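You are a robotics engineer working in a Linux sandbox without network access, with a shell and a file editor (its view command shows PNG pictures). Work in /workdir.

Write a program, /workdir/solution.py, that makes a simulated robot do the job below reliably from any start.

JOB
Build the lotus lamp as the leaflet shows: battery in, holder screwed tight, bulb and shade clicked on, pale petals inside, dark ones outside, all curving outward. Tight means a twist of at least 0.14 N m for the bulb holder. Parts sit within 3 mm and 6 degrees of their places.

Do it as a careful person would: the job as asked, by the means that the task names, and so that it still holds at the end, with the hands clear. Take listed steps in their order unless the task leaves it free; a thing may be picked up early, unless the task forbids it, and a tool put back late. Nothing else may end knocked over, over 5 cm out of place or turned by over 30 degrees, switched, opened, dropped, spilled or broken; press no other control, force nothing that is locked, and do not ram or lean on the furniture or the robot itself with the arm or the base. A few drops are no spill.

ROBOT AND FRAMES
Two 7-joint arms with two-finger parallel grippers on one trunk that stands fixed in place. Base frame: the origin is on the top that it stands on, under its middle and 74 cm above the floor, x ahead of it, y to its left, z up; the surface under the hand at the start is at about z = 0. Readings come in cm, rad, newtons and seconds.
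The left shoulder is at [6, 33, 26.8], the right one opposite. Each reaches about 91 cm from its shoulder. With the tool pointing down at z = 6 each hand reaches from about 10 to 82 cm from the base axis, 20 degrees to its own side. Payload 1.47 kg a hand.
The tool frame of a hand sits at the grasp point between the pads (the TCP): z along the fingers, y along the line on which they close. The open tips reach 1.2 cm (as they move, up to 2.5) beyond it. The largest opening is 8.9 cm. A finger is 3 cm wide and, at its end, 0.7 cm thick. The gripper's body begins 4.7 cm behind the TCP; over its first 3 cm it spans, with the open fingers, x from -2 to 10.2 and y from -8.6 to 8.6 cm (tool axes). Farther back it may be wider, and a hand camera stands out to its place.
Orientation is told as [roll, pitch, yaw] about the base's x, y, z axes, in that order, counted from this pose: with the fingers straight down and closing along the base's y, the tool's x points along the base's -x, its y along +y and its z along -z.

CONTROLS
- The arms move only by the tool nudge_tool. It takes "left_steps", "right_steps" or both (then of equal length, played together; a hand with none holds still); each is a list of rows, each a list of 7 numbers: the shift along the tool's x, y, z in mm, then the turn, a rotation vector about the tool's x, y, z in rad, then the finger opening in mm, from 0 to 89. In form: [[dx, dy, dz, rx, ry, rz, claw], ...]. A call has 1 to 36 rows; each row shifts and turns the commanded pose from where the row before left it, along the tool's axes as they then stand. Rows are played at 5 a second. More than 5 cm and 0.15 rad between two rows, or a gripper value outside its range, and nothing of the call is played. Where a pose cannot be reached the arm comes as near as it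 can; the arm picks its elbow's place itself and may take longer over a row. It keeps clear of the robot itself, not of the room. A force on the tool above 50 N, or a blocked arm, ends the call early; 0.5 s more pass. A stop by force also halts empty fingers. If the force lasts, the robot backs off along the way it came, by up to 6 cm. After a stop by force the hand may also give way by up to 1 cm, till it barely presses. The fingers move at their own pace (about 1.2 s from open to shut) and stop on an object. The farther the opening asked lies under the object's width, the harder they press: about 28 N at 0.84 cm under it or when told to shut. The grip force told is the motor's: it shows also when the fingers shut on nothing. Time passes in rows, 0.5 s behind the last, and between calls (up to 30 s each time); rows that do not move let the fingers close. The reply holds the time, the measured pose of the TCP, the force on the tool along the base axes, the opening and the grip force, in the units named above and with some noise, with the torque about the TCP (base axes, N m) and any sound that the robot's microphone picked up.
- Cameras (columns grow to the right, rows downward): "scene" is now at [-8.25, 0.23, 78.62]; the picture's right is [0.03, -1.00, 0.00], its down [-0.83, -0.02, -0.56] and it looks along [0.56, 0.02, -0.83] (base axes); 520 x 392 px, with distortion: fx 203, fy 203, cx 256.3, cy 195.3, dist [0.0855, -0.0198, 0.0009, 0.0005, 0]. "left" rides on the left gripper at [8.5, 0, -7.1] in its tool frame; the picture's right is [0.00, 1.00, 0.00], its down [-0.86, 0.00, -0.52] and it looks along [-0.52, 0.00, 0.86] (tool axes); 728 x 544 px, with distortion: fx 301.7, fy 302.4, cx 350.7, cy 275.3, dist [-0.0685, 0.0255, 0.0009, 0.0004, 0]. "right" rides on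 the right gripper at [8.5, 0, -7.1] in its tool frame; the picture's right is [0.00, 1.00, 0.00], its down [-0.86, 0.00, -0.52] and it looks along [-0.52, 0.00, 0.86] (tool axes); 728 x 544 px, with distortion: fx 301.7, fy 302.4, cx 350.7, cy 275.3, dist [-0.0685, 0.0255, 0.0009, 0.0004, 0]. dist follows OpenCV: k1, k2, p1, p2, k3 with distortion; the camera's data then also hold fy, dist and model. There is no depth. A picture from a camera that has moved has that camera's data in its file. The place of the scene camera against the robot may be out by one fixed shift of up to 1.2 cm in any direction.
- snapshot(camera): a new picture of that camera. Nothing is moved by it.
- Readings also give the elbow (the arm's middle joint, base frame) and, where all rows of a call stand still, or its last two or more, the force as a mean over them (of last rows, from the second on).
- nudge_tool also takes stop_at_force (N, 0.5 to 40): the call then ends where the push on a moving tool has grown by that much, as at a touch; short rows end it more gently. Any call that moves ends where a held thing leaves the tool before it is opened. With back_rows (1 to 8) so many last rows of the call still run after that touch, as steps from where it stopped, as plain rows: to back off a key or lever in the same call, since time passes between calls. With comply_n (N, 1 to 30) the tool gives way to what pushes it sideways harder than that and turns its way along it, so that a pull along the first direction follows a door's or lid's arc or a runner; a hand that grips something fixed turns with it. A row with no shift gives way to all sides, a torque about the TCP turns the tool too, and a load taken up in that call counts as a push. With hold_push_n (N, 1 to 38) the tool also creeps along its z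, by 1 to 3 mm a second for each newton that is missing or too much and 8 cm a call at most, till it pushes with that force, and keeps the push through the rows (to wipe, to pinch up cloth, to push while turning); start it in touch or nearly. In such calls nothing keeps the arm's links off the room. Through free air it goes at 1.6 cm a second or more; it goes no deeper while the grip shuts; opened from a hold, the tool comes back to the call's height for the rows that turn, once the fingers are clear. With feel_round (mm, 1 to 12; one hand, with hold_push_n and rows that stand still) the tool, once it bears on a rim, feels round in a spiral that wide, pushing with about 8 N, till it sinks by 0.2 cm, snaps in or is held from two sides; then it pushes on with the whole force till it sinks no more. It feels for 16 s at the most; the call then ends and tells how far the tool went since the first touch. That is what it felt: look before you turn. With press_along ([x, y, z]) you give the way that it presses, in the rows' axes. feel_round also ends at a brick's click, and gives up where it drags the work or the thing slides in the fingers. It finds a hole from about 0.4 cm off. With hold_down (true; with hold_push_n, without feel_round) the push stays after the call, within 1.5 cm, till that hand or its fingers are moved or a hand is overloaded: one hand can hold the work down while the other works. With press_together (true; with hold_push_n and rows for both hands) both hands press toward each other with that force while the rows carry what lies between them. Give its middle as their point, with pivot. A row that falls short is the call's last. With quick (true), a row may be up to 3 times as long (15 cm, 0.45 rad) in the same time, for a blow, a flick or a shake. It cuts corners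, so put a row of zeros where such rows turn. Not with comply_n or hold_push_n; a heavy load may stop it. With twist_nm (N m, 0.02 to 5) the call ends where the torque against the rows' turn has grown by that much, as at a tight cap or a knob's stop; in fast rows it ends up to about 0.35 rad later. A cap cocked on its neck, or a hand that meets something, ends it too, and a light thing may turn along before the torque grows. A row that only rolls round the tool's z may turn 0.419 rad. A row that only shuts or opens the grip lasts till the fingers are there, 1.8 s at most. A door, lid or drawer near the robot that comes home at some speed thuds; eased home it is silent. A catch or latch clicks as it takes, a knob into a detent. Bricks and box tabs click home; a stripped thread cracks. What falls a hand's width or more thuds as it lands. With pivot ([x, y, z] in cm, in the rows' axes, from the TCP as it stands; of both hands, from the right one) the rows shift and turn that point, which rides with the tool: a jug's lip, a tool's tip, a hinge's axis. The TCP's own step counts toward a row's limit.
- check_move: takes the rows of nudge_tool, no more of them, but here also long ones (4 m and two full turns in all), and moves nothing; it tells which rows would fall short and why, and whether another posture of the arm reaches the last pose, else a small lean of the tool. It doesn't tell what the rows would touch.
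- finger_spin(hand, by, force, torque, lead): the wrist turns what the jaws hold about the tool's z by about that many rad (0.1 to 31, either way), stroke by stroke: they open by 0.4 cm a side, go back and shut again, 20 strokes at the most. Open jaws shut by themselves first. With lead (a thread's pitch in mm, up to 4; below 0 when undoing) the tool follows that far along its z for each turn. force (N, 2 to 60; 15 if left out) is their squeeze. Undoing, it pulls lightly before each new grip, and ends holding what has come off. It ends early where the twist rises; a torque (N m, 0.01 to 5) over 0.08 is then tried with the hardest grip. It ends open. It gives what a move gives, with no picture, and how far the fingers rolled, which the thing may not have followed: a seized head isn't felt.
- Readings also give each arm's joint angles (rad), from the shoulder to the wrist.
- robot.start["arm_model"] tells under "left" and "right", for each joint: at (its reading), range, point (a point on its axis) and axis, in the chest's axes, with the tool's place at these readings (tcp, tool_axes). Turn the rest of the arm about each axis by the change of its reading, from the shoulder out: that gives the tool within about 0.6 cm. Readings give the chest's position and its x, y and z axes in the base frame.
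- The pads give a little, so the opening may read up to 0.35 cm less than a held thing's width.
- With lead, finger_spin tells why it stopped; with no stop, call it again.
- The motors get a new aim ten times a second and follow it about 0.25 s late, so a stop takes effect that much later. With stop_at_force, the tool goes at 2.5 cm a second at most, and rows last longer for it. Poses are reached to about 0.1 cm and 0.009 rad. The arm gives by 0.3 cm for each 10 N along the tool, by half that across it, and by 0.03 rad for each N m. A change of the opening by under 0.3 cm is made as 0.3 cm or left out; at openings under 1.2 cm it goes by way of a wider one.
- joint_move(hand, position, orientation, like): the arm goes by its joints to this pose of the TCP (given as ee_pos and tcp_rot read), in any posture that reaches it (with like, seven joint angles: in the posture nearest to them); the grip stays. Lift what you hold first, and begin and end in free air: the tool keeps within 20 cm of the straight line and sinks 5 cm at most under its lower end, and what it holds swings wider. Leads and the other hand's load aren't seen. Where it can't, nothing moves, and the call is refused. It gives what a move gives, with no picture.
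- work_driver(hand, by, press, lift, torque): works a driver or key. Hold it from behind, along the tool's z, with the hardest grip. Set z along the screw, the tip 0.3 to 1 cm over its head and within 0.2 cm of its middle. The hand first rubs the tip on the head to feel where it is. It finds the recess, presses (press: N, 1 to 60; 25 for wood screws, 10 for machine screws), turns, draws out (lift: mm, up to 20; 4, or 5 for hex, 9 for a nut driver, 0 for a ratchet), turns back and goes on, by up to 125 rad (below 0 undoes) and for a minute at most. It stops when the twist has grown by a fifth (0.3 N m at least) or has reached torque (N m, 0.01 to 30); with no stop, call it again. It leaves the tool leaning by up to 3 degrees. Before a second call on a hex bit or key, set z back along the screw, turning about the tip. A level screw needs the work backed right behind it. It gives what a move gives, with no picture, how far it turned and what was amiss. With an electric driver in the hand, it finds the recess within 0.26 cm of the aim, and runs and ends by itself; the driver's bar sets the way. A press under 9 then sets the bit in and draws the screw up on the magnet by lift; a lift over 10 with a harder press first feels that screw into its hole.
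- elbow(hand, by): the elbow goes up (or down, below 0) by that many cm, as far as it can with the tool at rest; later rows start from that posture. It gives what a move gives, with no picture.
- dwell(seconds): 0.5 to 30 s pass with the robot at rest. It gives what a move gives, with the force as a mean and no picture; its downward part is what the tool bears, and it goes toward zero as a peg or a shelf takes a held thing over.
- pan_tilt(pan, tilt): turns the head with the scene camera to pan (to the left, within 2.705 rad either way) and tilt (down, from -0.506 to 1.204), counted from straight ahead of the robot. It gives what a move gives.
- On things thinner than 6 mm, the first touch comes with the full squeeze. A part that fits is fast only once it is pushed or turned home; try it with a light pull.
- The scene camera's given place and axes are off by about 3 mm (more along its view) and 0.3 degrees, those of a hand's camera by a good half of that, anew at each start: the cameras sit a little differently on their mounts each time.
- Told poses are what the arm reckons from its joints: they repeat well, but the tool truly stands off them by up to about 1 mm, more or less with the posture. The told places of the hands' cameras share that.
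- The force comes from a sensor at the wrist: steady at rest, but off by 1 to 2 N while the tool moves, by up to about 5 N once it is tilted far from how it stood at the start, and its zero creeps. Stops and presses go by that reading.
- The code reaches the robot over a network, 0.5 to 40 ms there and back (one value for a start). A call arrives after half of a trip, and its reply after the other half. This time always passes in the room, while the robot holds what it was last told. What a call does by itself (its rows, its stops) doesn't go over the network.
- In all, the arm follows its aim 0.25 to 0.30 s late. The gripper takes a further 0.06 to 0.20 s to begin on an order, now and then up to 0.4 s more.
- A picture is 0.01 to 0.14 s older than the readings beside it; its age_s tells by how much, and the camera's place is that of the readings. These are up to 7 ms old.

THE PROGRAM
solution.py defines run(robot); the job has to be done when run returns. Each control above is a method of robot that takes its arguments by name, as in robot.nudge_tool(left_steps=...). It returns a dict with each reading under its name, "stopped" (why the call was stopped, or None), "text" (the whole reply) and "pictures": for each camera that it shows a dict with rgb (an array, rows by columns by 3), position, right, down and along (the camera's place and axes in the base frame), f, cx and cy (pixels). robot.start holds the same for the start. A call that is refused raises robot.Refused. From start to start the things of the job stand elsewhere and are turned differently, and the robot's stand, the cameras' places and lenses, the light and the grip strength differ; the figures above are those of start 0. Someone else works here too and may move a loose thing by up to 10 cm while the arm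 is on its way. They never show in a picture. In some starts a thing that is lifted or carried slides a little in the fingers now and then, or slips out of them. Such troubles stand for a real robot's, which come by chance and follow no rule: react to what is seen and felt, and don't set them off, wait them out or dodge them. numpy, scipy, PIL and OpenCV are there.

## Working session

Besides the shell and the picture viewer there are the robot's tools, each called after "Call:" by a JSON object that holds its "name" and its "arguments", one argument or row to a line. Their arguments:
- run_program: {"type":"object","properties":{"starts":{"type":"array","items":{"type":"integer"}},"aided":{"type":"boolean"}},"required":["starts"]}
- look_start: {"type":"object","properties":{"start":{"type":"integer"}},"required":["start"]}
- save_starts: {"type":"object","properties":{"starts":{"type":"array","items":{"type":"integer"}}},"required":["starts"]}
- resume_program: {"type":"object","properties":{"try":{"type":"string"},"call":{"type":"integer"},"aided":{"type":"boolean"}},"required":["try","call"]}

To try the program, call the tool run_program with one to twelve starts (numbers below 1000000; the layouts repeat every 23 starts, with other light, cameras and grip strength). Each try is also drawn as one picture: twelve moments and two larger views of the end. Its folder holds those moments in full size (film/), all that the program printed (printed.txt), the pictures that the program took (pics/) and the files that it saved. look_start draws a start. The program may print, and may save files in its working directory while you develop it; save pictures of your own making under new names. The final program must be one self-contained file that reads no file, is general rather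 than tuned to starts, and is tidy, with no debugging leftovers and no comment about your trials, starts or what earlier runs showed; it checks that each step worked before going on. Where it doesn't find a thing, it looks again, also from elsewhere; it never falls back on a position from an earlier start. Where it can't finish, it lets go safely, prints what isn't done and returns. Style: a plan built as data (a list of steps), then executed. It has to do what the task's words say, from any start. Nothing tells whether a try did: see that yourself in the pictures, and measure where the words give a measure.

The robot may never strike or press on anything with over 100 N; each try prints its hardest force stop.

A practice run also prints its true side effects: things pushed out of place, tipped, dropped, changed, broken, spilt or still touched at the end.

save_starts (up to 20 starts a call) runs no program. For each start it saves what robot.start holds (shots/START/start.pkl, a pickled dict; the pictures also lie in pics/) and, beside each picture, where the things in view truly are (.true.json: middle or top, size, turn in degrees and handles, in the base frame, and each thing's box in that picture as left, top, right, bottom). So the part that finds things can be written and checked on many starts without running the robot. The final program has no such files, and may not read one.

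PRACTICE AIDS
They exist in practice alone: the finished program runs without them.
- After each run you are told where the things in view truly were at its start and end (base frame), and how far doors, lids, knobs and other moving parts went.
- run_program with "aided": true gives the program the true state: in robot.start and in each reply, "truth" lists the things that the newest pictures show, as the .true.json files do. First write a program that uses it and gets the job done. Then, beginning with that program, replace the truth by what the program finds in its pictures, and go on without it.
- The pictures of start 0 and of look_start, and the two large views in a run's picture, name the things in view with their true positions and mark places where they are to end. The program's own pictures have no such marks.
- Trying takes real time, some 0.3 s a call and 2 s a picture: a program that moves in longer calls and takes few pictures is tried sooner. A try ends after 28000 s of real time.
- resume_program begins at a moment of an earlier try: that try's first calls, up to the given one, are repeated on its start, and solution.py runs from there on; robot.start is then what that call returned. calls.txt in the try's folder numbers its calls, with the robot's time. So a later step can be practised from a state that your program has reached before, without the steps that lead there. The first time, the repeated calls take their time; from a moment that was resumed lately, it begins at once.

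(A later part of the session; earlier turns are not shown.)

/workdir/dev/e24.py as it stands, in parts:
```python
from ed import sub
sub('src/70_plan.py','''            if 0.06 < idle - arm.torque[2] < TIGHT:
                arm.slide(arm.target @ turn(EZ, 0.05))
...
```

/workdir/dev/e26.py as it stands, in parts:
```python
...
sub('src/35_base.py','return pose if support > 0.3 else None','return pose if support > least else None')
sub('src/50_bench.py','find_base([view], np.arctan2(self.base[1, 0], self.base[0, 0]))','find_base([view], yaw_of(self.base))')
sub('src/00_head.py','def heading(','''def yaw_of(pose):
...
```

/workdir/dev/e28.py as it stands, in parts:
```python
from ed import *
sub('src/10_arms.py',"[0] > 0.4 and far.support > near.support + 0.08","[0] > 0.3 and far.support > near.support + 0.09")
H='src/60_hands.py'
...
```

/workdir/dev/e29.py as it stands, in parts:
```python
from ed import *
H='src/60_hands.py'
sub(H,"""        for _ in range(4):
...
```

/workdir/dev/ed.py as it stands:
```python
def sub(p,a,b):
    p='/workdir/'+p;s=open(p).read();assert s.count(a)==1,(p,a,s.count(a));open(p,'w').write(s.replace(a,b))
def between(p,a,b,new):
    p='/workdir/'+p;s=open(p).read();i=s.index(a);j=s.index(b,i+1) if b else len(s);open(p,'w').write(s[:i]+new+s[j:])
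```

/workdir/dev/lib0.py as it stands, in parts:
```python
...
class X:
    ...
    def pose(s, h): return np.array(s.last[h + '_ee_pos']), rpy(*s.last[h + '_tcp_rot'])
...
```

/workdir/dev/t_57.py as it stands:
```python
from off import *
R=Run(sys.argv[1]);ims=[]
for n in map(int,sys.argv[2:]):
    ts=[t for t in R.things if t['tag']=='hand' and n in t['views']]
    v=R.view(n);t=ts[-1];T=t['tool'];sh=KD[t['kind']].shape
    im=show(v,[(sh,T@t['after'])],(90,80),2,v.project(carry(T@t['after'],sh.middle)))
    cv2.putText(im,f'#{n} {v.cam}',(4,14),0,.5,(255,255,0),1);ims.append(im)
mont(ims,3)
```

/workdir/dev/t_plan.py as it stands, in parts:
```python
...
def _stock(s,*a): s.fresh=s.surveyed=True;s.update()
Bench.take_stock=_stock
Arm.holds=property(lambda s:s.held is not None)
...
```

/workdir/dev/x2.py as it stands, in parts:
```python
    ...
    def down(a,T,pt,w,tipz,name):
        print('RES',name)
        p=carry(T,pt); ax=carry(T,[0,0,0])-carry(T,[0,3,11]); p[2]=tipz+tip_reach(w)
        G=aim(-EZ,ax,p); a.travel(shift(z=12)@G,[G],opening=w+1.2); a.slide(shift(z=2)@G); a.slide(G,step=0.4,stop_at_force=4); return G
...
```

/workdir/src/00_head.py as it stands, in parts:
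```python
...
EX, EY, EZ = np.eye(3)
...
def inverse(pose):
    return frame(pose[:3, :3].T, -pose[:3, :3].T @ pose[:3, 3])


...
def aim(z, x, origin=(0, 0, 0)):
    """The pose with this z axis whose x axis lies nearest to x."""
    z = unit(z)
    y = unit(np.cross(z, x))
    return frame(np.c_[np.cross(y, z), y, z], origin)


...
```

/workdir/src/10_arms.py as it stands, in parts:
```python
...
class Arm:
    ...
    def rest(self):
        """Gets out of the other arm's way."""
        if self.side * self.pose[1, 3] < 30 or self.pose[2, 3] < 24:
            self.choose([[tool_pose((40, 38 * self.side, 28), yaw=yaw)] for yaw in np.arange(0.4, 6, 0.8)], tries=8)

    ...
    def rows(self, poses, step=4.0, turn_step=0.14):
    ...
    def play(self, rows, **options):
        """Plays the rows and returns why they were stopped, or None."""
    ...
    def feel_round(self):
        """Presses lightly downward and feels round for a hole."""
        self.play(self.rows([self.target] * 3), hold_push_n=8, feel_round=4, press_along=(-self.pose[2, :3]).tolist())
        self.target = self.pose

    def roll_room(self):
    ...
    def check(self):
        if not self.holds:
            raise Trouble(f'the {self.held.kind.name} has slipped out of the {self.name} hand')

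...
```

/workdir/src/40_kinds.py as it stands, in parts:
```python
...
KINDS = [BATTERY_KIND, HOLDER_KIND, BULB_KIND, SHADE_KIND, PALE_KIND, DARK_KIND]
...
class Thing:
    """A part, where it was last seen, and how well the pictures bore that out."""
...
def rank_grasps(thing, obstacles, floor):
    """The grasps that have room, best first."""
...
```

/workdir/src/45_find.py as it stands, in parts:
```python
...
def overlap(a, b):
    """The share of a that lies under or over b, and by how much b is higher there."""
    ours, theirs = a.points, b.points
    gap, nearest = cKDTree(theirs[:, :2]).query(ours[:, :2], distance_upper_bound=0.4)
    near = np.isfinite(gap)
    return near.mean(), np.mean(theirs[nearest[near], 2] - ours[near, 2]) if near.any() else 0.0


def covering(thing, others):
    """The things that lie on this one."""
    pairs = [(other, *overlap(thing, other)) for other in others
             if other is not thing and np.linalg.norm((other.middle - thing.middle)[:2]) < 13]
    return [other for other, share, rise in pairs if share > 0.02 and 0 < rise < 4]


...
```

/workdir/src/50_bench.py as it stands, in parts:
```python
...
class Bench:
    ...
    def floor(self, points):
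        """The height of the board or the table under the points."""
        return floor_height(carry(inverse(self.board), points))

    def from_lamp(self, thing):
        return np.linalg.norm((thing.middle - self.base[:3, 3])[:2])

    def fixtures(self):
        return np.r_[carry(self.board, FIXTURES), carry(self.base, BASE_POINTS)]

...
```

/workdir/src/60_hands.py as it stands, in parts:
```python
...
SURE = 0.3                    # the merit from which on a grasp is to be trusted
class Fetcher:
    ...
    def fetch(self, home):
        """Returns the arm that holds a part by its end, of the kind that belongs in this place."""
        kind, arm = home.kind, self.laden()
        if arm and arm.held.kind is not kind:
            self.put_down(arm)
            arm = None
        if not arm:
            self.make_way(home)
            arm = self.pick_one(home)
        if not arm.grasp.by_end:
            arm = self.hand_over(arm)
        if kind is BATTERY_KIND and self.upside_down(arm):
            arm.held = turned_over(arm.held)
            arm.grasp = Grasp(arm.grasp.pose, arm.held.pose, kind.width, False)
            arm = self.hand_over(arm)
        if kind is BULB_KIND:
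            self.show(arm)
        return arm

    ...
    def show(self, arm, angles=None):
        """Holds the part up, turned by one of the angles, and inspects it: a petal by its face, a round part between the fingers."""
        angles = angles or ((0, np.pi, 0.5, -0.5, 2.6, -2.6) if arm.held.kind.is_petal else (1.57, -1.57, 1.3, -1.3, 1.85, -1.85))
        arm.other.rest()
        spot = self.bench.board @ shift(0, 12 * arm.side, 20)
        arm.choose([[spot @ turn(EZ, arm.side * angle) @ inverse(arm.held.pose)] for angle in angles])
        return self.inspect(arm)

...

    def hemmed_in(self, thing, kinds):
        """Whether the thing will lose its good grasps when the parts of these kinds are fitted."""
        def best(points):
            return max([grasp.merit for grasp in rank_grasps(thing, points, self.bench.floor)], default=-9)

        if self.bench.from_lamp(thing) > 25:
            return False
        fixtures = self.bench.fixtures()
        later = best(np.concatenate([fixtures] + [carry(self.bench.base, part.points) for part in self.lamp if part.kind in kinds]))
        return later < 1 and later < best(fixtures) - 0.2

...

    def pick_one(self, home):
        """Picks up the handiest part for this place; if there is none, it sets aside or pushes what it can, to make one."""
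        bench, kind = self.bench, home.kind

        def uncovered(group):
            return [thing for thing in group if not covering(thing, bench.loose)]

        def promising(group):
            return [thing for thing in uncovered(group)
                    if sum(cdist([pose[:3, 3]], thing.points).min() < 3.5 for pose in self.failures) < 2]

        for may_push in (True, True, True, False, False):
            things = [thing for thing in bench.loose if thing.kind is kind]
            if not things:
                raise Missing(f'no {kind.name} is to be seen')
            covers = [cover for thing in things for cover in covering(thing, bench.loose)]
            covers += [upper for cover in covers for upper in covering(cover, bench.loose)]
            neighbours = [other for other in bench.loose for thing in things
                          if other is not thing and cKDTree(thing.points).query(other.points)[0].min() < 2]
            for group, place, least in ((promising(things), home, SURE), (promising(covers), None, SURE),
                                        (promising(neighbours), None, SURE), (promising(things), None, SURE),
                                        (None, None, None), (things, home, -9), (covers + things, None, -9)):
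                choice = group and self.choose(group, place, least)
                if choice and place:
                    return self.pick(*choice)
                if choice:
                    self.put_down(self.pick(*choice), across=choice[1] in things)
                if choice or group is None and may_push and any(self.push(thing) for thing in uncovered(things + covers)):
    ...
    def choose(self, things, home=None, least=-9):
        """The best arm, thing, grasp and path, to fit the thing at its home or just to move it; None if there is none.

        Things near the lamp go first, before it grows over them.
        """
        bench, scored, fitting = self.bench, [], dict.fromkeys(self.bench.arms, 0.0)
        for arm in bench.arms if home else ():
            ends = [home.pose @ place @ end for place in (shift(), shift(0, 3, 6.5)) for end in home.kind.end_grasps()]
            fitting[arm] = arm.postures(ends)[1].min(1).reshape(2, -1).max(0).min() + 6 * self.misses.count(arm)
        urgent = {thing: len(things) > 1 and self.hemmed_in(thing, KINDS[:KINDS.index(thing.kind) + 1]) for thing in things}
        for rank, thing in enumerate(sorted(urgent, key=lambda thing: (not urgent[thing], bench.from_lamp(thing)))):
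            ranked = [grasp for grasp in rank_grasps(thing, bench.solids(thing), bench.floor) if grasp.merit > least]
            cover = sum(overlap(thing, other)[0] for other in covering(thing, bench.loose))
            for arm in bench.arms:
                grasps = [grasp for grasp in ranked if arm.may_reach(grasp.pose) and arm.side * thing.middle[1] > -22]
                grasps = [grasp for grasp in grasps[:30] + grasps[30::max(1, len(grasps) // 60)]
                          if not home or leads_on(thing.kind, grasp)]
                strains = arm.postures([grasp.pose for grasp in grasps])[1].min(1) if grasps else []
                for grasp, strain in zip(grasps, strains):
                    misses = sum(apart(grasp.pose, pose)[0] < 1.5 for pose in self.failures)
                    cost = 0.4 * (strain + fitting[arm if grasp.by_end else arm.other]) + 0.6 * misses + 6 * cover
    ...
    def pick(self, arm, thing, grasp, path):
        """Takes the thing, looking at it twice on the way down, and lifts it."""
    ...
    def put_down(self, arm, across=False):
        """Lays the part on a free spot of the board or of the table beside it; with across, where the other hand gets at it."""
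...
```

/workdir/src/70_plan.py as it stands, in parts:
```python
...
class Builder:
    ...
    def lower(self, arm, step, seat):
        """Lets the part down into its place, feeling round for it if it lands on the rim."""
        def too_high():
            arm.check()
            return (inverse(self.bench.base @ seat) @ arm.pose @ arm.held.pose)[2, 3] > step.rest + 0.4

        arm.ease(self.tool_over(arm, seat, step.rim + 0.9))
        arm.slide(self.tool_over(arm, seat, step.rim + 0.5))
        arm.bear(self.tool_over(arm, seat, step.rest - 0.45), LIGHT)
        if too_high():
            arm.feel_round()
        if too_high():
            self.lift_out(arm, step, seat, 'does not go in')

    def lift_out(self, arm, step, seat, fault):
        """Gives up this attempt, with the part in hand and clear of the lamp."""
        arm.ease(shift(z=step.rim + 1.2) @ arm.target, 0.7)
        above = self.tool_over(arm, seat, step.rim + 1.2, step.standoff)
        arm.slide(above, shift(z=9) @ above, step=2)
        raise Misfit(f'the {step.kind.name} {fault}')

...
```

View /workdir/v/a.png

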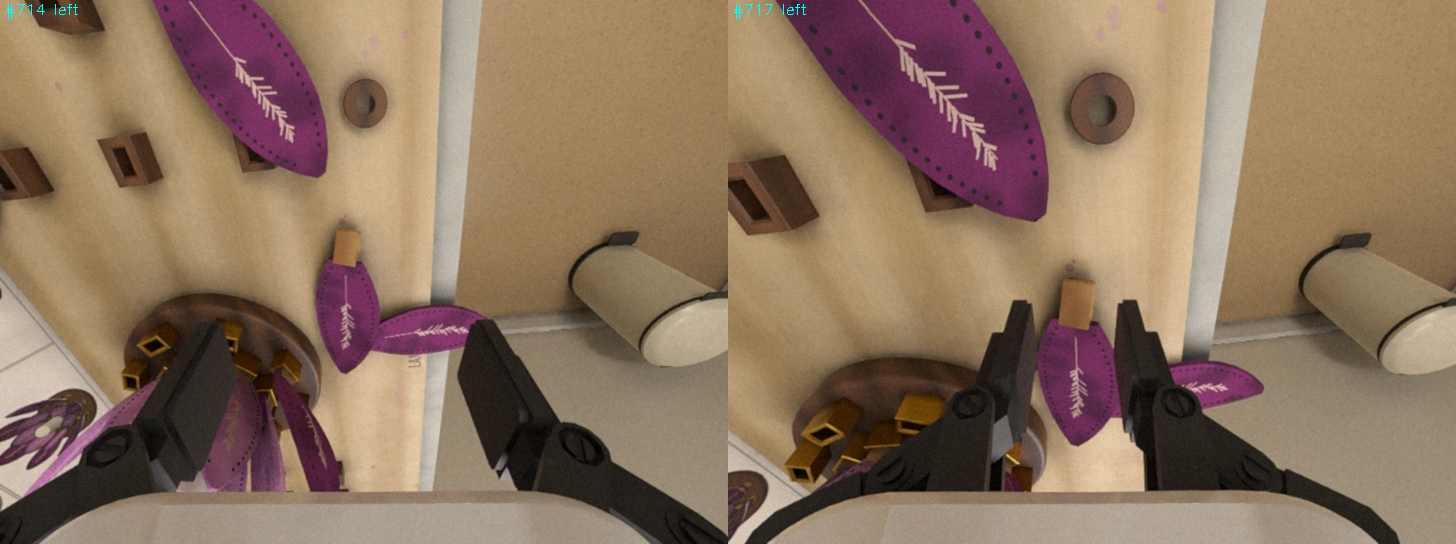

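```bash
cd /workdir/dev && cat ed.py && cat > e30.py <<'E'
from ed import *
sub('src/10_arms.py', '''        """Presses lightly downward and feels round for a hole."""
        self.play(self.rows([self.target] * 3), hold_push_n=8, feel_round=4, press_along=(-self.pose[2, :3]).tolist())
        self.target = self.pose
''', '''        """Presses lightly downward and feels round for a hole; whether the part sank into one."""
        stopped = self.play(self.rows([self.target] * 3), hold_push_n=8, feel_round=4, press_along=(-self.pose[2, :3]).tolist())
        self.target = self.pose
        return 'it sank' in str(stopped)
''')
sub('src/70_plan.py', '''        def too_high():
            arm.check()
            return (inverse(self.bench.base @ seat) @ arm.pose @ arm.held.pose)[2, 3] > step.rest + 0.4
''', '''        def is_in():
            arm.check()
            x, y, z = (inverse(self.bench.base @ seat) @ arm.pose @ arm.held.pose)[:3, 3]
            return z < step.rest + 0.4 and np.hypot(x, y) < 0.55
''')
sub('src/70_plan.py', '''        if too_high():
            arm.feel_round()
        if too_high():
            self.lift_out(arm, step, seat, 'does not go in')
''', '''        if not is_in() and not (arm.feel_round() and is_in()):
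            self.lift_out(arm, step, seat, 'does not go in')
''')
between('src/60_hands.py', '    def hemmed_in(self', '    def pick_one(self', '''    def hemmed_in(self, thing, parts):
        """Whether the thing will lose its good grasps when these parts are fitted."""
        def best(points):
            return max([grasp.merit for grasp in rank_grasps(thing, points, self.bench.floor)], default=-9)

        if self.bench.from_lamp(thing) > 25:
            return False
        fixtures = self.bench.fixtures()
        later = best(np.concatenate([fixtures] + [part.points for part in parts]))
        return later < 1 and later < best(fixtures) - 0.2

    def lamp_up_to(self, kinds):
        return [Thing(part.kind, self.bench.base @ part.pose) for part in self.lamp if part.kind in kinds]

    def in_the_way(self, thing, home):
        """Whether the thing lies where this part is to be fitted, or would be hemmed in before its own turn comes."""
        if thing.kind is home.kind:
            return thing.kind.is_petal and self.many(thing.kind) and self.hemmed_in(thing, self.bench.fitted + [home])
        high = thing.points[thing.points[:, 2] > 4.2, :2]
        return (cKDTree(home.points[:, :2]).query(high)[0].min(initial=9) < 0.5
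                or self.hemmed_in(thing, self.lamp_up_to(KINDS[:KINDS.index(thing.kind)])))

    def many(self, kind):
        return sum(thing.kind is kind for thing in self.bench.loose) > 1

    def make_way(self, home):
        """Sets aside the loose parts that are in the way of this one, and those that have to go before them."""
        bench = self.bench
        for _ in range(6):
            things = [thing for thing in bench.loose if self.in_the_way(thing, home)]
            free = [thing for thing in things + bench.ahead_of(things) if not bench.ahead_of([thing])]
            if len(things) == 1 and things == free and things[0].kind is home.kind:
                return
            choice = self.choose(free, least=SURE) or self.choose(things)
            if not choice:
                return
            self.put_down(self.pick(*choice))

''')
sub('src/60_hands.py', '''            return [thing for thing in group if not covering(thing, bench.loose)]
''', '''            return [thing for thing in group if not bench.ahead_of([thing])]
''')
sub('src/60_hands.py', '''            covers = [cover for thing in things for cover in covering(thing, bench.loose)]
            covers += [upper for cover in covers for upper in covering(cover, bench.loose)]
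            neighbours = [other for other in bench.loose for thing in things
                          if other is not thing and cKDTree(thing.points).query(other.points)[0].min() < 2]
''', '''            covers = bench.ahead_of(things)
            neighbours = [other for thing in things for other in bench.beside(thing, 2)]
''')
sub('src/60_hands.py', '''        urgent = {thing: len(things) > 1 and self.hemmed_in(thing, KINDS[:KINDS.index(thing.kind) + 1]) for thing in things}
''', '''        hemmed = [thing for thing in bench.loose if home and thing.kind is home.kind and len(things) > 1
                  and self.hemmed_in(thing, self.lamp_up_to(KINDS[:KINDS.index(thing.kind) + 1]))]
        hemmed += bench.ahead_of(hemmed)
        urgent = {thing: thing in hemmed for thing in things}
''')
sub('src/60_hands.py', '''for other in covering(thing, bench.loose))''', '''for other in bench.ahead_of([thing]))''')
sub('src/50_bench.py', '''    def fixtures(self):
''', '''    def beside(self, thing, gap):
        """The loose parts that come nearer to the thing than this."""
        return [other for other in self.loose if other is not thing and np.linalg.norm(other.middle - thing.middle) < 14 + gap
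                and cKDTree(thing.points).query(other.points)[0].min() < gap]

    def teeters(self, thing):
        """Whether the thing hangs so far over the table's edge that a nudge may throw it down."""
        return np.mean(self.floor(thing.points) < 0) > 0.12

    def ahead_of(self, things):
        """The loose parts to take before these: those that lie on them, or that they might nudge off the table."""
        found, queue = [], list(things)
        for thing in queue:
            others = [] if self.teeters(thing) else covering(thing, self.loose) + list(filter(self.teeters, self.beside(thing, 1)))
            others = [other for other in dict.fromkeys(others) if other not in found]
            found += others
            queue += others
        return found

    def fixtures(self):
''')
sub('src/60_hands.py', '''        angles = angles or ((0, np.pi, 0.5, -0.5, 2.6, -2.6) if arm.held.kind.is_petal else (1.57, -1.57, 1.3, -1.3, 1.85, -1.85))
        arm.other.rest()
''', '''        hold = arm.held.pose
        if arm.held.kind.is_petal:
            angles = 0, np.pi, 0.5, -0.5, 2.6, -2.6
        elif not angles:
            angles, hold = (1.57, -1.57, 1.3, -1.3, 1.85, -1.85), aim(hold[:3, 2], EX, hold[:3, 3])
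        arm.other.rest()
''')
sub('src/60_hands.py', '''@ inverse(arm.held.pose)] for angle in angles])''', '''@ inverse(hold)] for angle in angles])''')
E
python e30.py; cd ..; grep -n "covering" src/*.py dev/t_st.py dev/log.py
```

```text
def sub(p,a,b):
    p='/workdir/'+p;s=open(p).read();assert s.count(a)==1,(p,a,s.count(a));open(p,'w').write(s.replace(a,b))
def between(p,a,b,new):
    p='/workdir/'+p;s=open(p).read();i=s.index(a);j=s.index(b,i+1) if b else len(s);open(p,'w').write(s[:i]+new+s[j:])
src/45_find.py:201:def covering(thing, others):
src/45_find.py:345:            suspects = [thing for thing in guesses if least < 0.5 < thing.support and covering(thing, found)][:1]
src/50_bench.py:34:            others = [] if self.teeters(thing) else covering(thing, self.loose) + list(filter(self.teeters, self.beside(thing, 1)))
dev/t_st.py:16:            print(t.kind.name,t.middle,'axis',t.pose[:3,2],'low',t.points[:,2].min().round(2),'poses',len(gp),'ranked',len(gs),'second',sum(g.by_end or next(second_grasps(t.kind,g),None) is not None for g in gs),'covers',len(covering(t,b.loose)))
```

```bash
cd /workdir/dev && cat > e31.py <<'E'
from ed import *
between('src/60_hands.py', '    def in_the_way(self', '    def pick_one(self', '''    def in_the_way(self, thing, home):
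        """Whether the thing lies where this part is to be fitted, or would be hemmed in before its own turn comes."""
        if thing.kind is home.kind:
            return self.hemmed_in(thing, self.bench.fitted + [home])
        high = thing.points[thing.points[:, 2] > 4.2, :2]
        return (cKDTree(home.points[:, :2]).query(high)[0].min(initial=9) < 0.5
                or self.hemmed_in(thing, self.lamp_up_to(KINDS[:KINDS.index(thing.kind)])))

    def make_way(self, home):
        """Sets aside the loose parts that are in the way; if the last of them fits this place, returns the arm that holds it."""
        bench = self.bench
        for _ in range(6):
            things = [thing for thing in bench.loose if self.in_the_way(thing, home)]
            free = [thing for thing in things + bench.ahead_of(things) if not bench.ahead_of([thing])]
            others = [thing for thing in things if thing.kind is not home.kind]
            choice = len(things) == 1 and things == free and not others and self.choose(things, home, SURE)
            if choice:
                return self.pick(*choice)
            choice = self.choose(free, least=SURE) or self.choose(others)
            if not choice:
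                break
            self.put_down(self.pick(*choice))
        return None

''')
sub('src/60_hands.py', '''        if not arm:
            self.make_way(home)
            arm = self.pick_one(home)
''', '''        arm = arm or self.make_way(home) or self.pick_one(home)
''')
sub('src/50_bench.py', '''        """Whether the thing hangs so far over the table's edge that a nudge may throw it down."""
        return np.mean(self.floor(thing.points) < 0) > 0.12
''', '''        """Whether the thing hangs so far over the table's edge, with so little on it, that a nudge may throw it down."""
        return (np.mean(self.floor(thing.points) < 0) > 0.12
                and sum(overlap(thing, other)[0] for other in covering(thing, self.loose)) < 0.2)
''')
E
python e31.py; cat > runs23.txt <<'E'
046_start460 040_start116 040_start117 045_start233 040_start119 045_start235 040_start121 046_start467 046_start468 040_start124 040_start125 040_start126
046_start472 044_start1002 040_start129 045_start245 046_start476 046_start477 046_start478 045_start249 040_start135 046_start481 046_start482
E
sed -i 's/^Bench.take_stock=_stock/Bench.take_stock=_stock;Arm.feel_round=lambda s:True/' t_plan.py
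(timeout 560 python t_plan.py v 046_start477 046_start481 > /tmp/p1.txt 2>&1 &  timeout 560 python t_plan.py v 040_start135 046_start482 > /tmp/p2.txt 2>&1; wait); cut -c1-110 /tmp/p1.txt; cut -c1-110 /tmp/p2.txt
```

```text
   pick r battery [ 42. -11.   3.] w3.0/4.4 at [ 0.  -0.   4.4] tilt 0.01 m2.12 t0 cpu2
   pick r holder [ 54. -30.   3.] w4.8/6.2 at [ 0.  -0.   3.9] tilt 0.01 m2.12 t87 cpu4
   pick l bulb [32. 10.  2.] w1.6/2.4 at [-1.7 -0.3  0.3] tilt 0.00 m1.14 t204 cpu6
   pick l shade [63. 35.  3.] w4.5/5.9 at [-1.1 -0.   1.9] tilt 0.00 m2.02 t257 cpu8
   pick r pale petal [ 49. -12.   2.] w4.4/5.8 at [0.  3.1 5.8] tilt 0.02 m1.85 t307 cpu10
   pick r pale petal [56. -7.  2.] w1.6/3.0 at [-0.   1.5 -0. ] tilt 0.04 m2.07 t348 cpu12
   pick r pale petal [ 36. -12.   2.] w1.6/3.0 at [ 0.   1.6 -0.1] tilt 0.04 m2.22 t389 cpu14
   pick r pale petal [ 64. -21.   1.] w1.7/3.1 at [0.2 1.7 0. ] tilt 0.28 m1.99 t430 cpu16
   pick r pale petal [ 36. -32.   2.] w1.6/3.0 at [-0.   2.   0.4] tilt 0.30 m1.90 t471 cpu17
   pick r pale petal [ 62. -35.   2.] w1.6/3.0 at [ 0.   1.5 -0. ] tilt 0.05 m2.27 t513 cpu19
   pick r pale petal [ 47. -40.   1.] w1.7/3.1 at [0.2 1.7 0.1] tilt 0.00 m1.88 t552 cpu21
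   drag pale petal [ 43.11 -22.52   2.2 ] True [2.5 0.  0. ]
   pick r pale petal [ 46. -23.   2.] w1.6/2.4 at [ 0.  -2.2  0.5] tilt 0.01 m1.07 t605 cpu23
   pick l dark petal [59. 14.  2.] w5.3/6.7 at [-0.   0.   5.3] tilt 0.11 m1.50 t642 cpu25
   pick r dark petal [55. 10.  2.] w1.7/3.1 at [-0.2 -1.8  1.1] tilt 0.00 m2.01 t672 cpu27
   pick l dark petal [38. 19.  2.] w1.8/3.2 at [-0.9 -1.6  0.7] tilt 0.00 m1.34 t710 cpu28
   pick l dark petal [50. 19.  2.] w2.0/3.4 at [-0.7 -1.8  0.3] tilt 0.00 m1.10 t740 cpu30
   pick r dark petal [ 58. -12.   2.] w5.4/6.8 at [0.1 1.5 7.3] tilt 0.00 m1.80 t780 cpu32
   pick l dark petal [35. 40.  2.] w2.0/3.4 at [ 0.4 -1.8  1.1] tilt 0.00 m1.62 t821 cpu32
   pick l dark petal [51. 44.  1.] w5.4/6.8 at [0.  0.5 6.7] tilt 0.31 m1.44 t859 cpu34
   pick r dark petal [ 58. -10.   2.] w1.6/3.0 at [-0.  -1.4  0.7] tilt 0.08 m2.27 t890 cpu36
   pick l dark petal [32. 31.  2.] w2.0/3.4 at [-0.6 -1.8  0.8] tilt 0.00 m1.65 t928 cpu37
   pick l dark petal [57. 48.  1.] w1.6/3.0 at [-0.  -1.8  0.8] tilt 0.06 m2.20 t967 cpu37
   pick l dark petal [40. 50.  2.] w1.8/3.2 at [-0.9 -1.6  0.7] tilt 0.00 m1.34 t1008 cpu38
046_start477 20 t 1045 calls 635 cpu 38 picks 23 worst merits [1.07 1.1  1.14 1.34]
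   pick r battery [ 45. -12.   3.] w3.0/4.4 at [0.  0.  4.4] tilt 0.02 m2.12 t2 cpu40
   pick r holder [ 38. -37.   3.] w4.8/6.2 at [0.  0.  3.9] tilt 0.01 m2.12 t83 cpu44
   pick l dark petal [36. 38.  2.] w1.6/3.0 at [-0.  -2.1  0.7] tilt 0.01 m1.83 t200 cpu45
   pick l bulb [41. 40.  2.] w1.6/3.0 at [-1.7 -0.3  0.2] tilt 0.00 m2.02 t226 cpu47
   pick l shade [49. 20.  3.] w4.5/5.9 at [-1.2 -0.   5. ] tilt 0.30 m1.32 t279 cpu49
   pick r pale petal [33. -2.  2.] w1.6/3.0 at [-0.   1.4 -0.1] tilt 0.04 m2.27 t326 cpu52
   pick r pale petal [63. -4.  1.] w1.6/3.0 at [ 0.   1.5 -0.3] tilt 0.30 m1.97 t364 cpu54
   pick r pale petal [ 59. -12.   2.] w4.4/5.8 at [-0.   3.2  5.8] tilt 0.04 m1.80 t407 cpu57
   pick r pale petal [ 33. -23.   2.] w1.6/3.0 at [-0.   2.   0.4] tilt 0.30 m1.52 t449 cpu58
   pick r pale petal [ 61. -22.   1.] w1.6/3.0 at [ 0.   1.1 -0.6] tilt 0.10 m2.11 t488 cpu60
   pick r pale petal [ 35. -30.   1.] w1.6/3.0 at [-0.   1.4 -0.1] tilt 0.01 m2.27 t532 cpu62
   pick r pale petal [ 59. -36.   2.] w1.6/3.0 at [-0.   1.4 -0. ] tilt 0.04 m2.27 t571 cpu64
   pick r pale petal [ 43. -21.   2.] w4.3/5.7 at [-0.3  2.1  4.2] tilt 0.00 m0.42 t609 cpu65
   pick r dark petal [45. 14.  2.] w2.0/3.4 at [ 0.7 -1.8  0.8] tilt 0.00 m1.64 t649 cpu67
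   pick l dark petal [53. 26.  3.] w5.7/7.1 at [-0.2  1.2  6.3] tilt 0.03 m1.53 t693 cpu70
   pick l dark petal [50. 43.  1.] w5.4/6.8 at [-0.   0.7  7.2] tilt 0.08 m1.30 t733 cpu72
   pick l dark petal [34. 48.  1.] w1.6/3.0 at [ 0.  -2.1  0.7] tilt 0.01 m1.83 t777 cpu73
   pick r dark petal [63.  6.  2.] w5.4/6.8 at [0.  0.3 6.5] tilt 0.03 m1.15 t814 cpu74
   pick l dark petal [56.  9.  2.] w1.9/3.3 at [-0.5 -1.8  0.8] tilt 0.00 m1.48 t852 cpu76
   pick l dark petal [59. 47.  1.] w1.6/3.0 at [ 0. -2.  1.] tilt 0.03 m1.98 t897 cpu77
   pick l dark petal [31. 25.  2.] w5.3/6.7 at [-0.  -0.1  5.3] tilt 0.03 m1.18 t935 cpu77
046_start481 20 t 972 calls 593 cpu 39 picks 21 worst merits [0.42 1.15 1.18 1.3 ]
   pick r battery [ 33. -27.   3.] w3.0/4.4 at [0.1 0.2 4.7] tilt 0.30 m1.73 t2 cpu1
   pick r holder [ 52. -17.   3.] w4.8/6.2 at [ 0.  -0.   3.9] tilt 0.01 m2.12 t87 cpu4
   pick l dark petal [53. 35.  3.] w5.3/6.7 at [-0.   0.5  5.5] tilt 0.07 m1.40 t202 cpu5
   pick l bulb [57. 35.  2.] w1.6/2.4 at [-1.6 -0.   0.1] tilt 0.00 m1.28 t230 cpu7
   pick l shade [59. 27.  4.] w4.5/5.9 at [ 0.  -0.   6.3] tilt 0.03 m2.12 t283 cpu8
   pick r pale petal [ 60. -13.   2.] w1.6/3.0 at [-0.   1.4 -0. ] tilt 0.03 m2.27 t315 cpu10
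   pick r pale petal [ 33. -19.   2.] w1.6/3.0 at [ 0.   1.4 -0. ] tilt 0.01 m2.27 t356 cpu12
   pick r pale petal [ 63. -23.   1.] w1.6/3.0 at [ 0.   0.9 -0.5] tilt 0.03 m2.12 t405 cpu14
   pick r pale petal [ 47. -33.   3.] w2.0/3.4 at [ 0.6 -1.7  0.6] tilt 0.00 m1.79 t447 cpu15
   pick r pale petal [ 45. -35.   2.] w1.6/3.0 at [-0.   1.2 -0. ] tilt 0.01 m1.42 t489 cpu17
   pick r pale petal [ 32. -37.   2.] w4.4/5.8 at [0.  2.9 5.5] tilt 0.30 m1.79 t531 cpu19
   pick r pale petal [ 57. -38.   2.] w1.6/3.0 at [-0.   1.5 -0. ] tilt 0.03 m2.27 t572 cpu20
   pick r pale petal [ 38. -42.   1.] w1.6/3.0 at [-0.   1.2  0.1] tilt 0.02 m2.27 t613 cpu21
   pick l dark petal [33. 14.  2.] w2.0/3.4 at [ 0.6 -1.7  0.7] tilt 0.00 m1.70 t648 cpu24
   pick r dark petal [64. -5.  1.] w1.6/3.0 at [-0.  -1.5  0.5] tilt 0.30 m2.02 t688 cpu25
   pick l dark petal [37. 31.  2.] w1.6/3.0 at [ 0.  -2.3  0.8] tilt 0.00 m1.66 t727 cpu27
   pick l dark petal [50. 45.  3.] w5.4/6.8 at [0.  1.9 7.5] tilt 0.07 m1.99 t767 cpu29
   pick l dark petal [56. 15.  3.] w1.9/3.3 at [-0.5 -1.8  1.3] tilt 0.30 m1.10 t806 cpu30
   pick l dark petal [65.  5.  1.] w5.4/6.8 at [0.  0.6 5.9] tilt 0.48 m1.44 t847 cpu32
   pick l dark petal [62. 16.  2.] w5.3/6.7 at [-0.2  0.2  5.1] tilt 0.00 m1.20 t890 cpu33
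   drag dark petal [46.66 24.55  2.61] True [-1.25  2.17  0.  ]
   pick l dark petal [45. 27.  2.] w1.6/3.0 at [-0.  -1.4  0.8] tilt 0.01 m2.27 t941 cpu36
040_start135 20 t 984 calls 594 cpu 36 picks 21 worst merits [1.1  1.2  1.28 1.4 ]
   pick r battery [58. -5.  3.] w3.0/4.4 at [-0.  -0.   4.4] tilt 0.06 m2.12 t1 cpu38
   pick r holder [ 59. -31.   3.] w4.8/6.2 at [-0.  -0.   3.9] tilt 0.01 m2.12 t86 cpu40
   pick l bulb [34. 37.  2.] w1.6/3.0 at [-1.7  0.1  0.1] tilt 0.00 m2.02 t201 cpu42
   pick l shade [63. 40.  3.] w4.5/5.9 at [-1.1 -0.   0.4] tilt 0.00 m2.02 t254 cpu44
   pick r pale petal [ 59. -19.   2.] w1.6/3.0 at [-0.   1.4 -0. ] tilt 0.04 m2.27 t299 cpu47
   pick r pale petal [ 42. -13.   2.] w4.4/5.8 at [-0.   3.8  7.7] tilt 0.01 m1.10 t344 cpu49
   pick r pale petal [ 47. -12.   2.] w4.4/5.8 at [-0.   3.1  5.8] tilt 0.03 m1.84 t386 cpu52
   pick r pale petal [ 30. -26.   2.] w4.5/5.9 at [0.3 3.1 6. ] tilt 0.30 m1.49 t424 cpu53
   pick r pale petal [ 44. -29.   2.] w1.9/3.3 at [0.7 1.2 0.1] tilt 0.00 m1.83 t467 cpu55
   pick r pale petal [ 36. -37.   2.] w4.4/5.8 at [0.  3.1 5.8] tilt 0.03 m1.88 t509 cpu57
   pick r pale petal [ 59. -37.   2.] w1.6/3.0 at [0.  1.4 0. ] tilt 0.04 m2.07 t549 cpu59
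   pick r pale petal [ 42. -22.   2.] w4.4/5.8 at [-0.   2.5  3.9] tilt 0.02 m0.62 t590 cpu60
   pick r dark petal [58.  8.  2.] w1.6/3.0 at [ 0.  -2.1  0.8] tilt 0.05 m1.79 t632 cpu62
   pick l dark petal [50. 17.  2.] w5.4/6.8 at [-0.   0.8  6. ] tilt 0.06 m1.83 t675 cpu64
   pick l dark petal [46. 27.  3.] w2.0/3.4 at [ 0.5 -1.3  0.4] tilt 0.00 m1.82 t716 cpu65
   pick l dark petal [65. 24.  1.] w5.4/6.8 at [-0.   1.   8.1] tilt 0.33 m1.38 t755 cpu66
   pick l dark petal [50. 42.  2.] w1.7/3.1 at [-0.1 -1.7 -0.1] tilt 0.26 m1.61 t795 cpu68
   pick r dark petal [ 60. -16.   3.] w1.8/3.2 at [-0.2 -1.1  0.7] tilt 0.17 m2.13 t825 cpu70
   pick l dark petal [38. 25.  3.] w1.8/3.2 at [ 0.8 -1.6  0.8] tilt 0.00 m1.44 t865 cpu71
   pick l dark petal [60.  1.  2.] w1.8/3.2 at [-0.2 -2.2  0.5] tilt 0.06 m0.72 t907 cpu72
   drag dark petal [47.28 45.98  0.76] True [4.33 2.5  0.  ]
   pick l dark petal [52. 48.  1.] w1.6/3.0 at [ 0.  -2.1  0.7] tilt 0.00 m1.84 t959 cpu74
046_start482 20 t 997 calls 601 cpu 38 picks 21 worst merits [0.62 0.72 1.1  1.38]
```

```bash
cd /workdir/dev && awk '/==== shade/,/put_down/' ../runs/046_start481/log.txt | grep -v -E "best_of" | sed 's/q\[[^]]*\]//g' | cut -c1-150 | tail -62
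```

```text
#246 snap right cpu64
RES   measure.make_out 1v s0.19 foot[-0.03  0.   -0.11] r[-0. -0. -0.] 
RES   measure.make_out 1v s0.51 foot[ 0.19  0.   -0.02] r[-0. -1. -0.] 
RES   measure.make_out 2v s0.25 foot[ 0.07  0.   -0.21] r[-0.  1. -0.] 
RES   measure.make_out 2v s0.34 foot[-0.71  0.   -1.28] r[-0. 16. -0.] 
RES   measure.make_out 2v s0.25 foot[ 0.12  0.   -0.17] r[-0. -0. -0.] 
#247 t431.4 joint R [43.95, 9.96, 25.03] [-1.295, 0.004, 3.14] F[0.6, -1.0, 0.1] w8.88 g0.1 T0.07   
#248 t432.8 nudge R [43.95, 9.95, 25.04] [-1.295, 0.004, 3.14] F[0.9, -1.3, 0.1] w6.08 g0.0 T0.11   
#249 snap right cpu65
RES   measure.make_out 1v s0.18 foot[-0.03 -0.   -0.06] r[0. 0. 0.] 
RES   measure.make_out 1v s0.73 foot[ 0.17 -0.    0.19] r[ 0. -1.  0.] 
RES   measure.make_out 1v s0.34 foot[ 0.48 -0.    0.36] r[ 0. -4.  0.] 
RES   measure.make_out 3v s0.35 foot[ 0.36  0.   -0.18] r[ 0. -0. -0.] 
RES   measure.make_out 3v s0.33 foot[ 0.38 -0.   -0.08] r[-0. -1. -0.] 
RES   measure.make_out 3v s0.33 foot[ 0.19  0.   -0.19] r[-0.  0. -0.] 
RES   measure.make_out 3v s0.28 foot[0.31 0.   0.78] r[ -0. -10.   0.] 
#250 t435.0 nudge R [43.98, 12.96, 24.13] [-1.295, 0.004, 3.14] F[1.0, -1.1, 0.3] w6.08 g0.1 T0.13   
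#251 t437.8 nudge R [43.92, 17.18, 22.97] [-1.295, 0.004, 3.14] F[1.1, -1.0, 0.0] w6.08 g0.1 T0.14  {'stop_at_force': 4} 
RES   feel short0.00 F[ 1.1 -1.   0. ]
#252 t439.7 nudge R [43.96, 17.06, 22.91] [-1.286, 0.001, 3.138] F[0.6, -3.9, 0.0] w4.64 g16.7 T0.13   
RES   squeeze True w4.64/4.50 g16.7
#253 t440.8 nudge L [44.02, 18.69, 23.57] [-0.003, -0.831, -1.571] F[-0.6, -0.1, 0.3] w6.0 g0.0 T0.09   
#254 t441.6 nudge L [44.08, 20.9, 25.66] [-0.002, -0.831, -1.571] F[-0.7, -0.1, 0.6] w6.0 g0.0 T0.1   
#255 t442.6 nudge L [44.06, 24.62, 28.96] [0.0, -0.829, -1.571] F[-0.6, -0.2, 0.2] w8.88 g0.1 T0.09   
#256 snap left cpu66
#257 snap right cpu66
RES   measure.make_out 1v s0.28 foot[-0.19  0.    0.11] r[-0. -2. -0.] 
RES   measure.make_out 1v s0.16 foot[-0.21  0.   -0.12] r[-0. -2. -0.] 
RES   measure.make_out 2v s0.24 foot[-0.21  0.    0.04] r[-0. -2. -0.] 
RES   measure.make_out 2v s0.23 foot[-0.02  0.   -0.05] r[ 0.  0. -0.] 
RES   measure.make_out 2v s0.24 foot[-0.01  0.    0.15] r[-0.  0.  0.] 
shade clicked on: the shade in the right hand is not to be made out
RES !!!! Trouble the shade in the right hand is not to be made out 
RES show ()
#258 t445.5 joint L [40.08, 38.04, 28.01] [-0.002, -0.003, -1.887] F[-0.9, 0.2, 0.3] w8.88 g0.0 T0.0   
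#259 t448.4 joint R [43.91, -10.11, 26.41] [0.002, 0.0, -2.871] F[1.0, -0.9, 0.6] w4.56 g14.3 T0.0   
#260 snap right cpu67
#261 t450.5 joint L [43.99, -2.06, 33.39] [-0.002, -0.784, -1.571] F[-0.9, 0.0, 0.2] w8.88 g0.0 T0.09   
#262 snap left cpu67
RES   measure.make_out 1v s0.27 foot[-2.03  0.   -0.23] r[ -0. -25.  -0.] 
RES   measure.make_out 1v s0.41 foot[ 0.05  0.   -0.47] r[-0.  2.  0.] 
RES   measure.make_out 2v s0.23 foot[ 0.07  0.   -0.19] r[-0.  2. -0.] 
RES   measure.make_out 2v s0.22 foot[ 0.17 -0.   -0.25] r[0. 1. 0.] 
RES   measure.make_out 2v s0.23 foot[ 0.06 -0.   -0.09] r[ 0.  5. -0.] 
shade clicked on: the shade in the right hand is not to be made out
RES !!!! Trouble the shade in the right hand is not to be made out 
#263 t453.3 nudge L [44.0, 3.64, 39.02] [0.002, -0.785, -1.572] F[-0.8, 0.0, 0.3] w8.88 g0.1 T0.09   
RES show ()
#264 t455.4 joint L [40.01, 38.05, 28.03] [0.005, -0.003, -1.883] F[-0.8, 0.2, 0.3] w8.88 g0.1 T0.02   
#265 t456.1 nudge R [43.9, -10.06, 26.37] [0.0, -0.002, -2.869] F[1.0, -0.9, -0.1] w4.56 g14.7 T0.0   
#266 snap right cpu68
#267 t458.2 joint L [43.98, -2.1, 33.36] [-0.002, -0.789, -1.569] F[-0.9, -0.1, 0.4] w8.88 g0.2 T0.11   
#268 snap left cpu68
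RES   measure.make_out 1v s0.24 foot[-0.16  0.    0.02] r[-0. -1. -0.] 
RES   measure.make_out 1v s0.36 foot[ 0.06  0.   -0.47] r[-0.  1.  0.] 
RES   measure.make_out 2v s0.23 foot[0.09 0.   0.  ] r[-0.  1.  0.] 
RES   measure.make_out 2v s0.23 foot[ 0.24  0.   -0.02] r[ 0.  3. -0.] 
RES   measure.make_out 2v s0.25 foot[ 0.01 -0.   -0.14] r[-0.  0. -0.] 
shade clicked on: the shade in the right hand is not to be made out
RES !!!! Trouble the shade in the right hand is not to be made out 
#269 t461.0 nudge L [44.03, 3.68, 39.02] [0.0, -0.789, -1.569] F[-0.8, 0.1, 0.3] w8.88 g0.1 T0.1   
RES put_down {}
```

```bash
cd /workdir/dev && grep -E "snap" ../runs/046_start481/log.txt | awk '{print $1}' | tr '\n' ' ' | cut -c1-700 | grep -o "#22.*#27"; python t_57.py 046_start481 246 249 256 257 260 262
```

```text
#22 #24 #26 #28 #30 #32 #35 #37 #40 #42 #44 #46 #48 #50 #53 #56 #62 #64 #66 #75 RES #86 #89 #96 #98 #100 #103 #105 #130 RES #141 #144 #156 #158 #160 #162 #164 #167 #174 #177 #184 #185 #188 #190 #193 #195 #206 #216 RES #222 #224 #226 #228 #230 #232 #235 #242 #243 #246 #249 #256 #257 #260 #262 #266 #268 #277 #27
```

View /workdir/v/a.png

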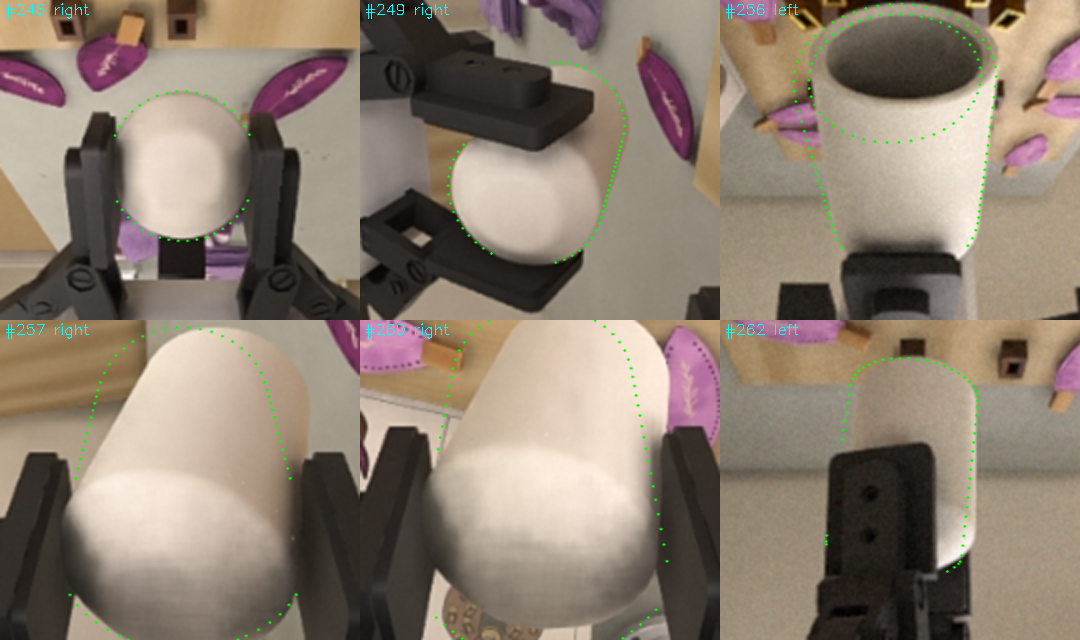

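```bash
cd /workdir && for s in 460 461 464 467 468 472 473 476 478; do echo "== $s"; grep -E "!!!!|RES drag |RES pick" runs/046_start$s/log.txt | grep -B1 -E "!!!!|drag" | grep -v "^--" | cut -c1-130; done
```

```text
== 460
RES pick left dark petal [52.22 28.81  3.09] w5.4/6.8 at[-0.    1.67  7.24] tilt0.02 m1.99 endFalse
RES !!!! Changed the dark petal is not where it was 
== 461
RES pick right pale petal [ 58.63 -31.72   1.52] w1.6/3.0 at[-0.    1.48 -0.05] tilt0.01 m2.07 endFalse
RES drag pale petal [ 27.23 -25.3    1.04] n616
RES pick right dark petal [58.69 13.92  1.57] w1.6/3.0 at[-0.   -2.13  0.69] tilt0.01 m1.55 endFalse
RES !!!! Changed the dark petal was missed 
== 464
RES pick right pale petal [ 42.51 -15.24   2.32] w1.9/3.3 at[-0.85  1.24  0.23] tilt0.00 m1.89 endFalse
RES !!!! Changed the pale petal was missed 
RES pick right pale petal [ 46.58 -38.38   1.14] w1.6/3.0 at[-0.    1.92  0.59] tilt0.30 m2.01 endFalse
RES drag pale petal [ 54.5  -15.38   1.95] n456
== 467
RES pick right pale petal [ 27.24 -33.5    0.94] w1.9/3.3 at[-0.81  1.75 -0.63] tilt0.30 m1.02 endFalse
RES drag pale petal [ 42.3  -35.94   1.9 ] n561
RES pick right pale petal [ 43.28 -35.68   1.96] w1.9/2.7 at[ 0.69  1.19 -0.36] tilt0.00 m0.95 endFalse
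RES !!!! Changed the pale petal was missed 
== 468
RES pick right holder [ 39.56 -14.79   3.12] w4.8/6.2 at[-0.    0.    3.89] tilt0.01 m2.12 endTrue
RES !!!! Changed the holder seems to have moved 
RES pick left dark petal [28.54 26.4   1.56] w5.3/6.1 at[-0.   -0.1   5.18] tilt0.00 m0.58 endFalse
RES !!!! Trouble the dark petal has slipped out of the left hand 
== 472
RES pick right dark petal [52.52 12.12  2.35] w2.0/3.4 at[ 0.65 -1.76  0.76] tilt0.00 m0.74 endFalse
RES !!!! Changed the dark petal seems to have moved 
RES pick right dark petal [52.5  12.19  1.61] w5.3/6.7 at[ 0.   -0.15  5.26] tilt0.02 m1.08 endFalse
RES !!!! Trouble the right arm was stopped on its way: stopped (right hand): the held thing left the tool; the commanded pose is n
== 473
RES pick right holder [ 48.35 -12.25   3.05] w4.8/6.2 at[-0.    0.    3.89] tilt0.01 m2.12 endTrue
RES !!!! Changed the holder seems to have moved 
RES pick right pale petal [ 27.49 -28.75   1.12] w4.4/5.8 at[0.   3.34 6.68] tilt0.30 m1.26 endFalse
RES !!!! Changed the pale petal is not where it was 
RES pick right pale petal [ 30.49 -36.66   1.21] w1.6/3.0 at[-0.    1.64  0.25] tilt0.31 m1.97 endFalse
RES drag pale petal [ 29.01 -21.06   1.46] n596
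RES pick left dark petal [47.54 34.5   2.63] w5.5/6.9 at[0.3  1.94 7.13] tilt0.00 m0.74 endFalse
RES !!!! Changed the dark petal was missed 
RES pick left dark petal [40.98 22.29  3.12] w5.7/7.1 at[-0.21  1.3   6.18] tilt0.01 m0.51 endFalse
RES !!!! Changed the dark petal is stuck 
== 476
RES pick right pale petal [ 41.45 -14.79   1.93] w4.4/5.8 at[-0.    3.83  7.46] tilt0.01 m0.35 endFalse
RES !!!! Changed the pale petal seems to have moved 
RES pick left dark petal [45.58 39.38  3.15] w1.6/3.0 at[ 0.   -1.46  0.98] tilt0.30 m1.88 endFalse
RES !!!! Changed the dark petal is not where it was 
== 478
RES pick left bulb [32.05  9.01  1.91] w1.6/3.0 at[-2.   -0.66  1.14] tilt0.30 m1.59 endFalse
RES !!!! Trouble there is no place to put the bulb down 
RES !!!! Awkward the bulb is not held so that it can be passed on 
RES pick right pale petal [ 39.03 -12.36   1.63] w4.4/5.8 at[-0.33  3.43  7.35] tilt0.00 m1.26 endFalse
RES !!!! Changed the pale petal was missed 
RES pick left dark petal [38.46 25.05  2.48] w2.0/3.4 at[-0.74 -1.91  0.39] tilt0.00 m1.27 endFalse
RES !!!! Changed the dark petal was missed 
```

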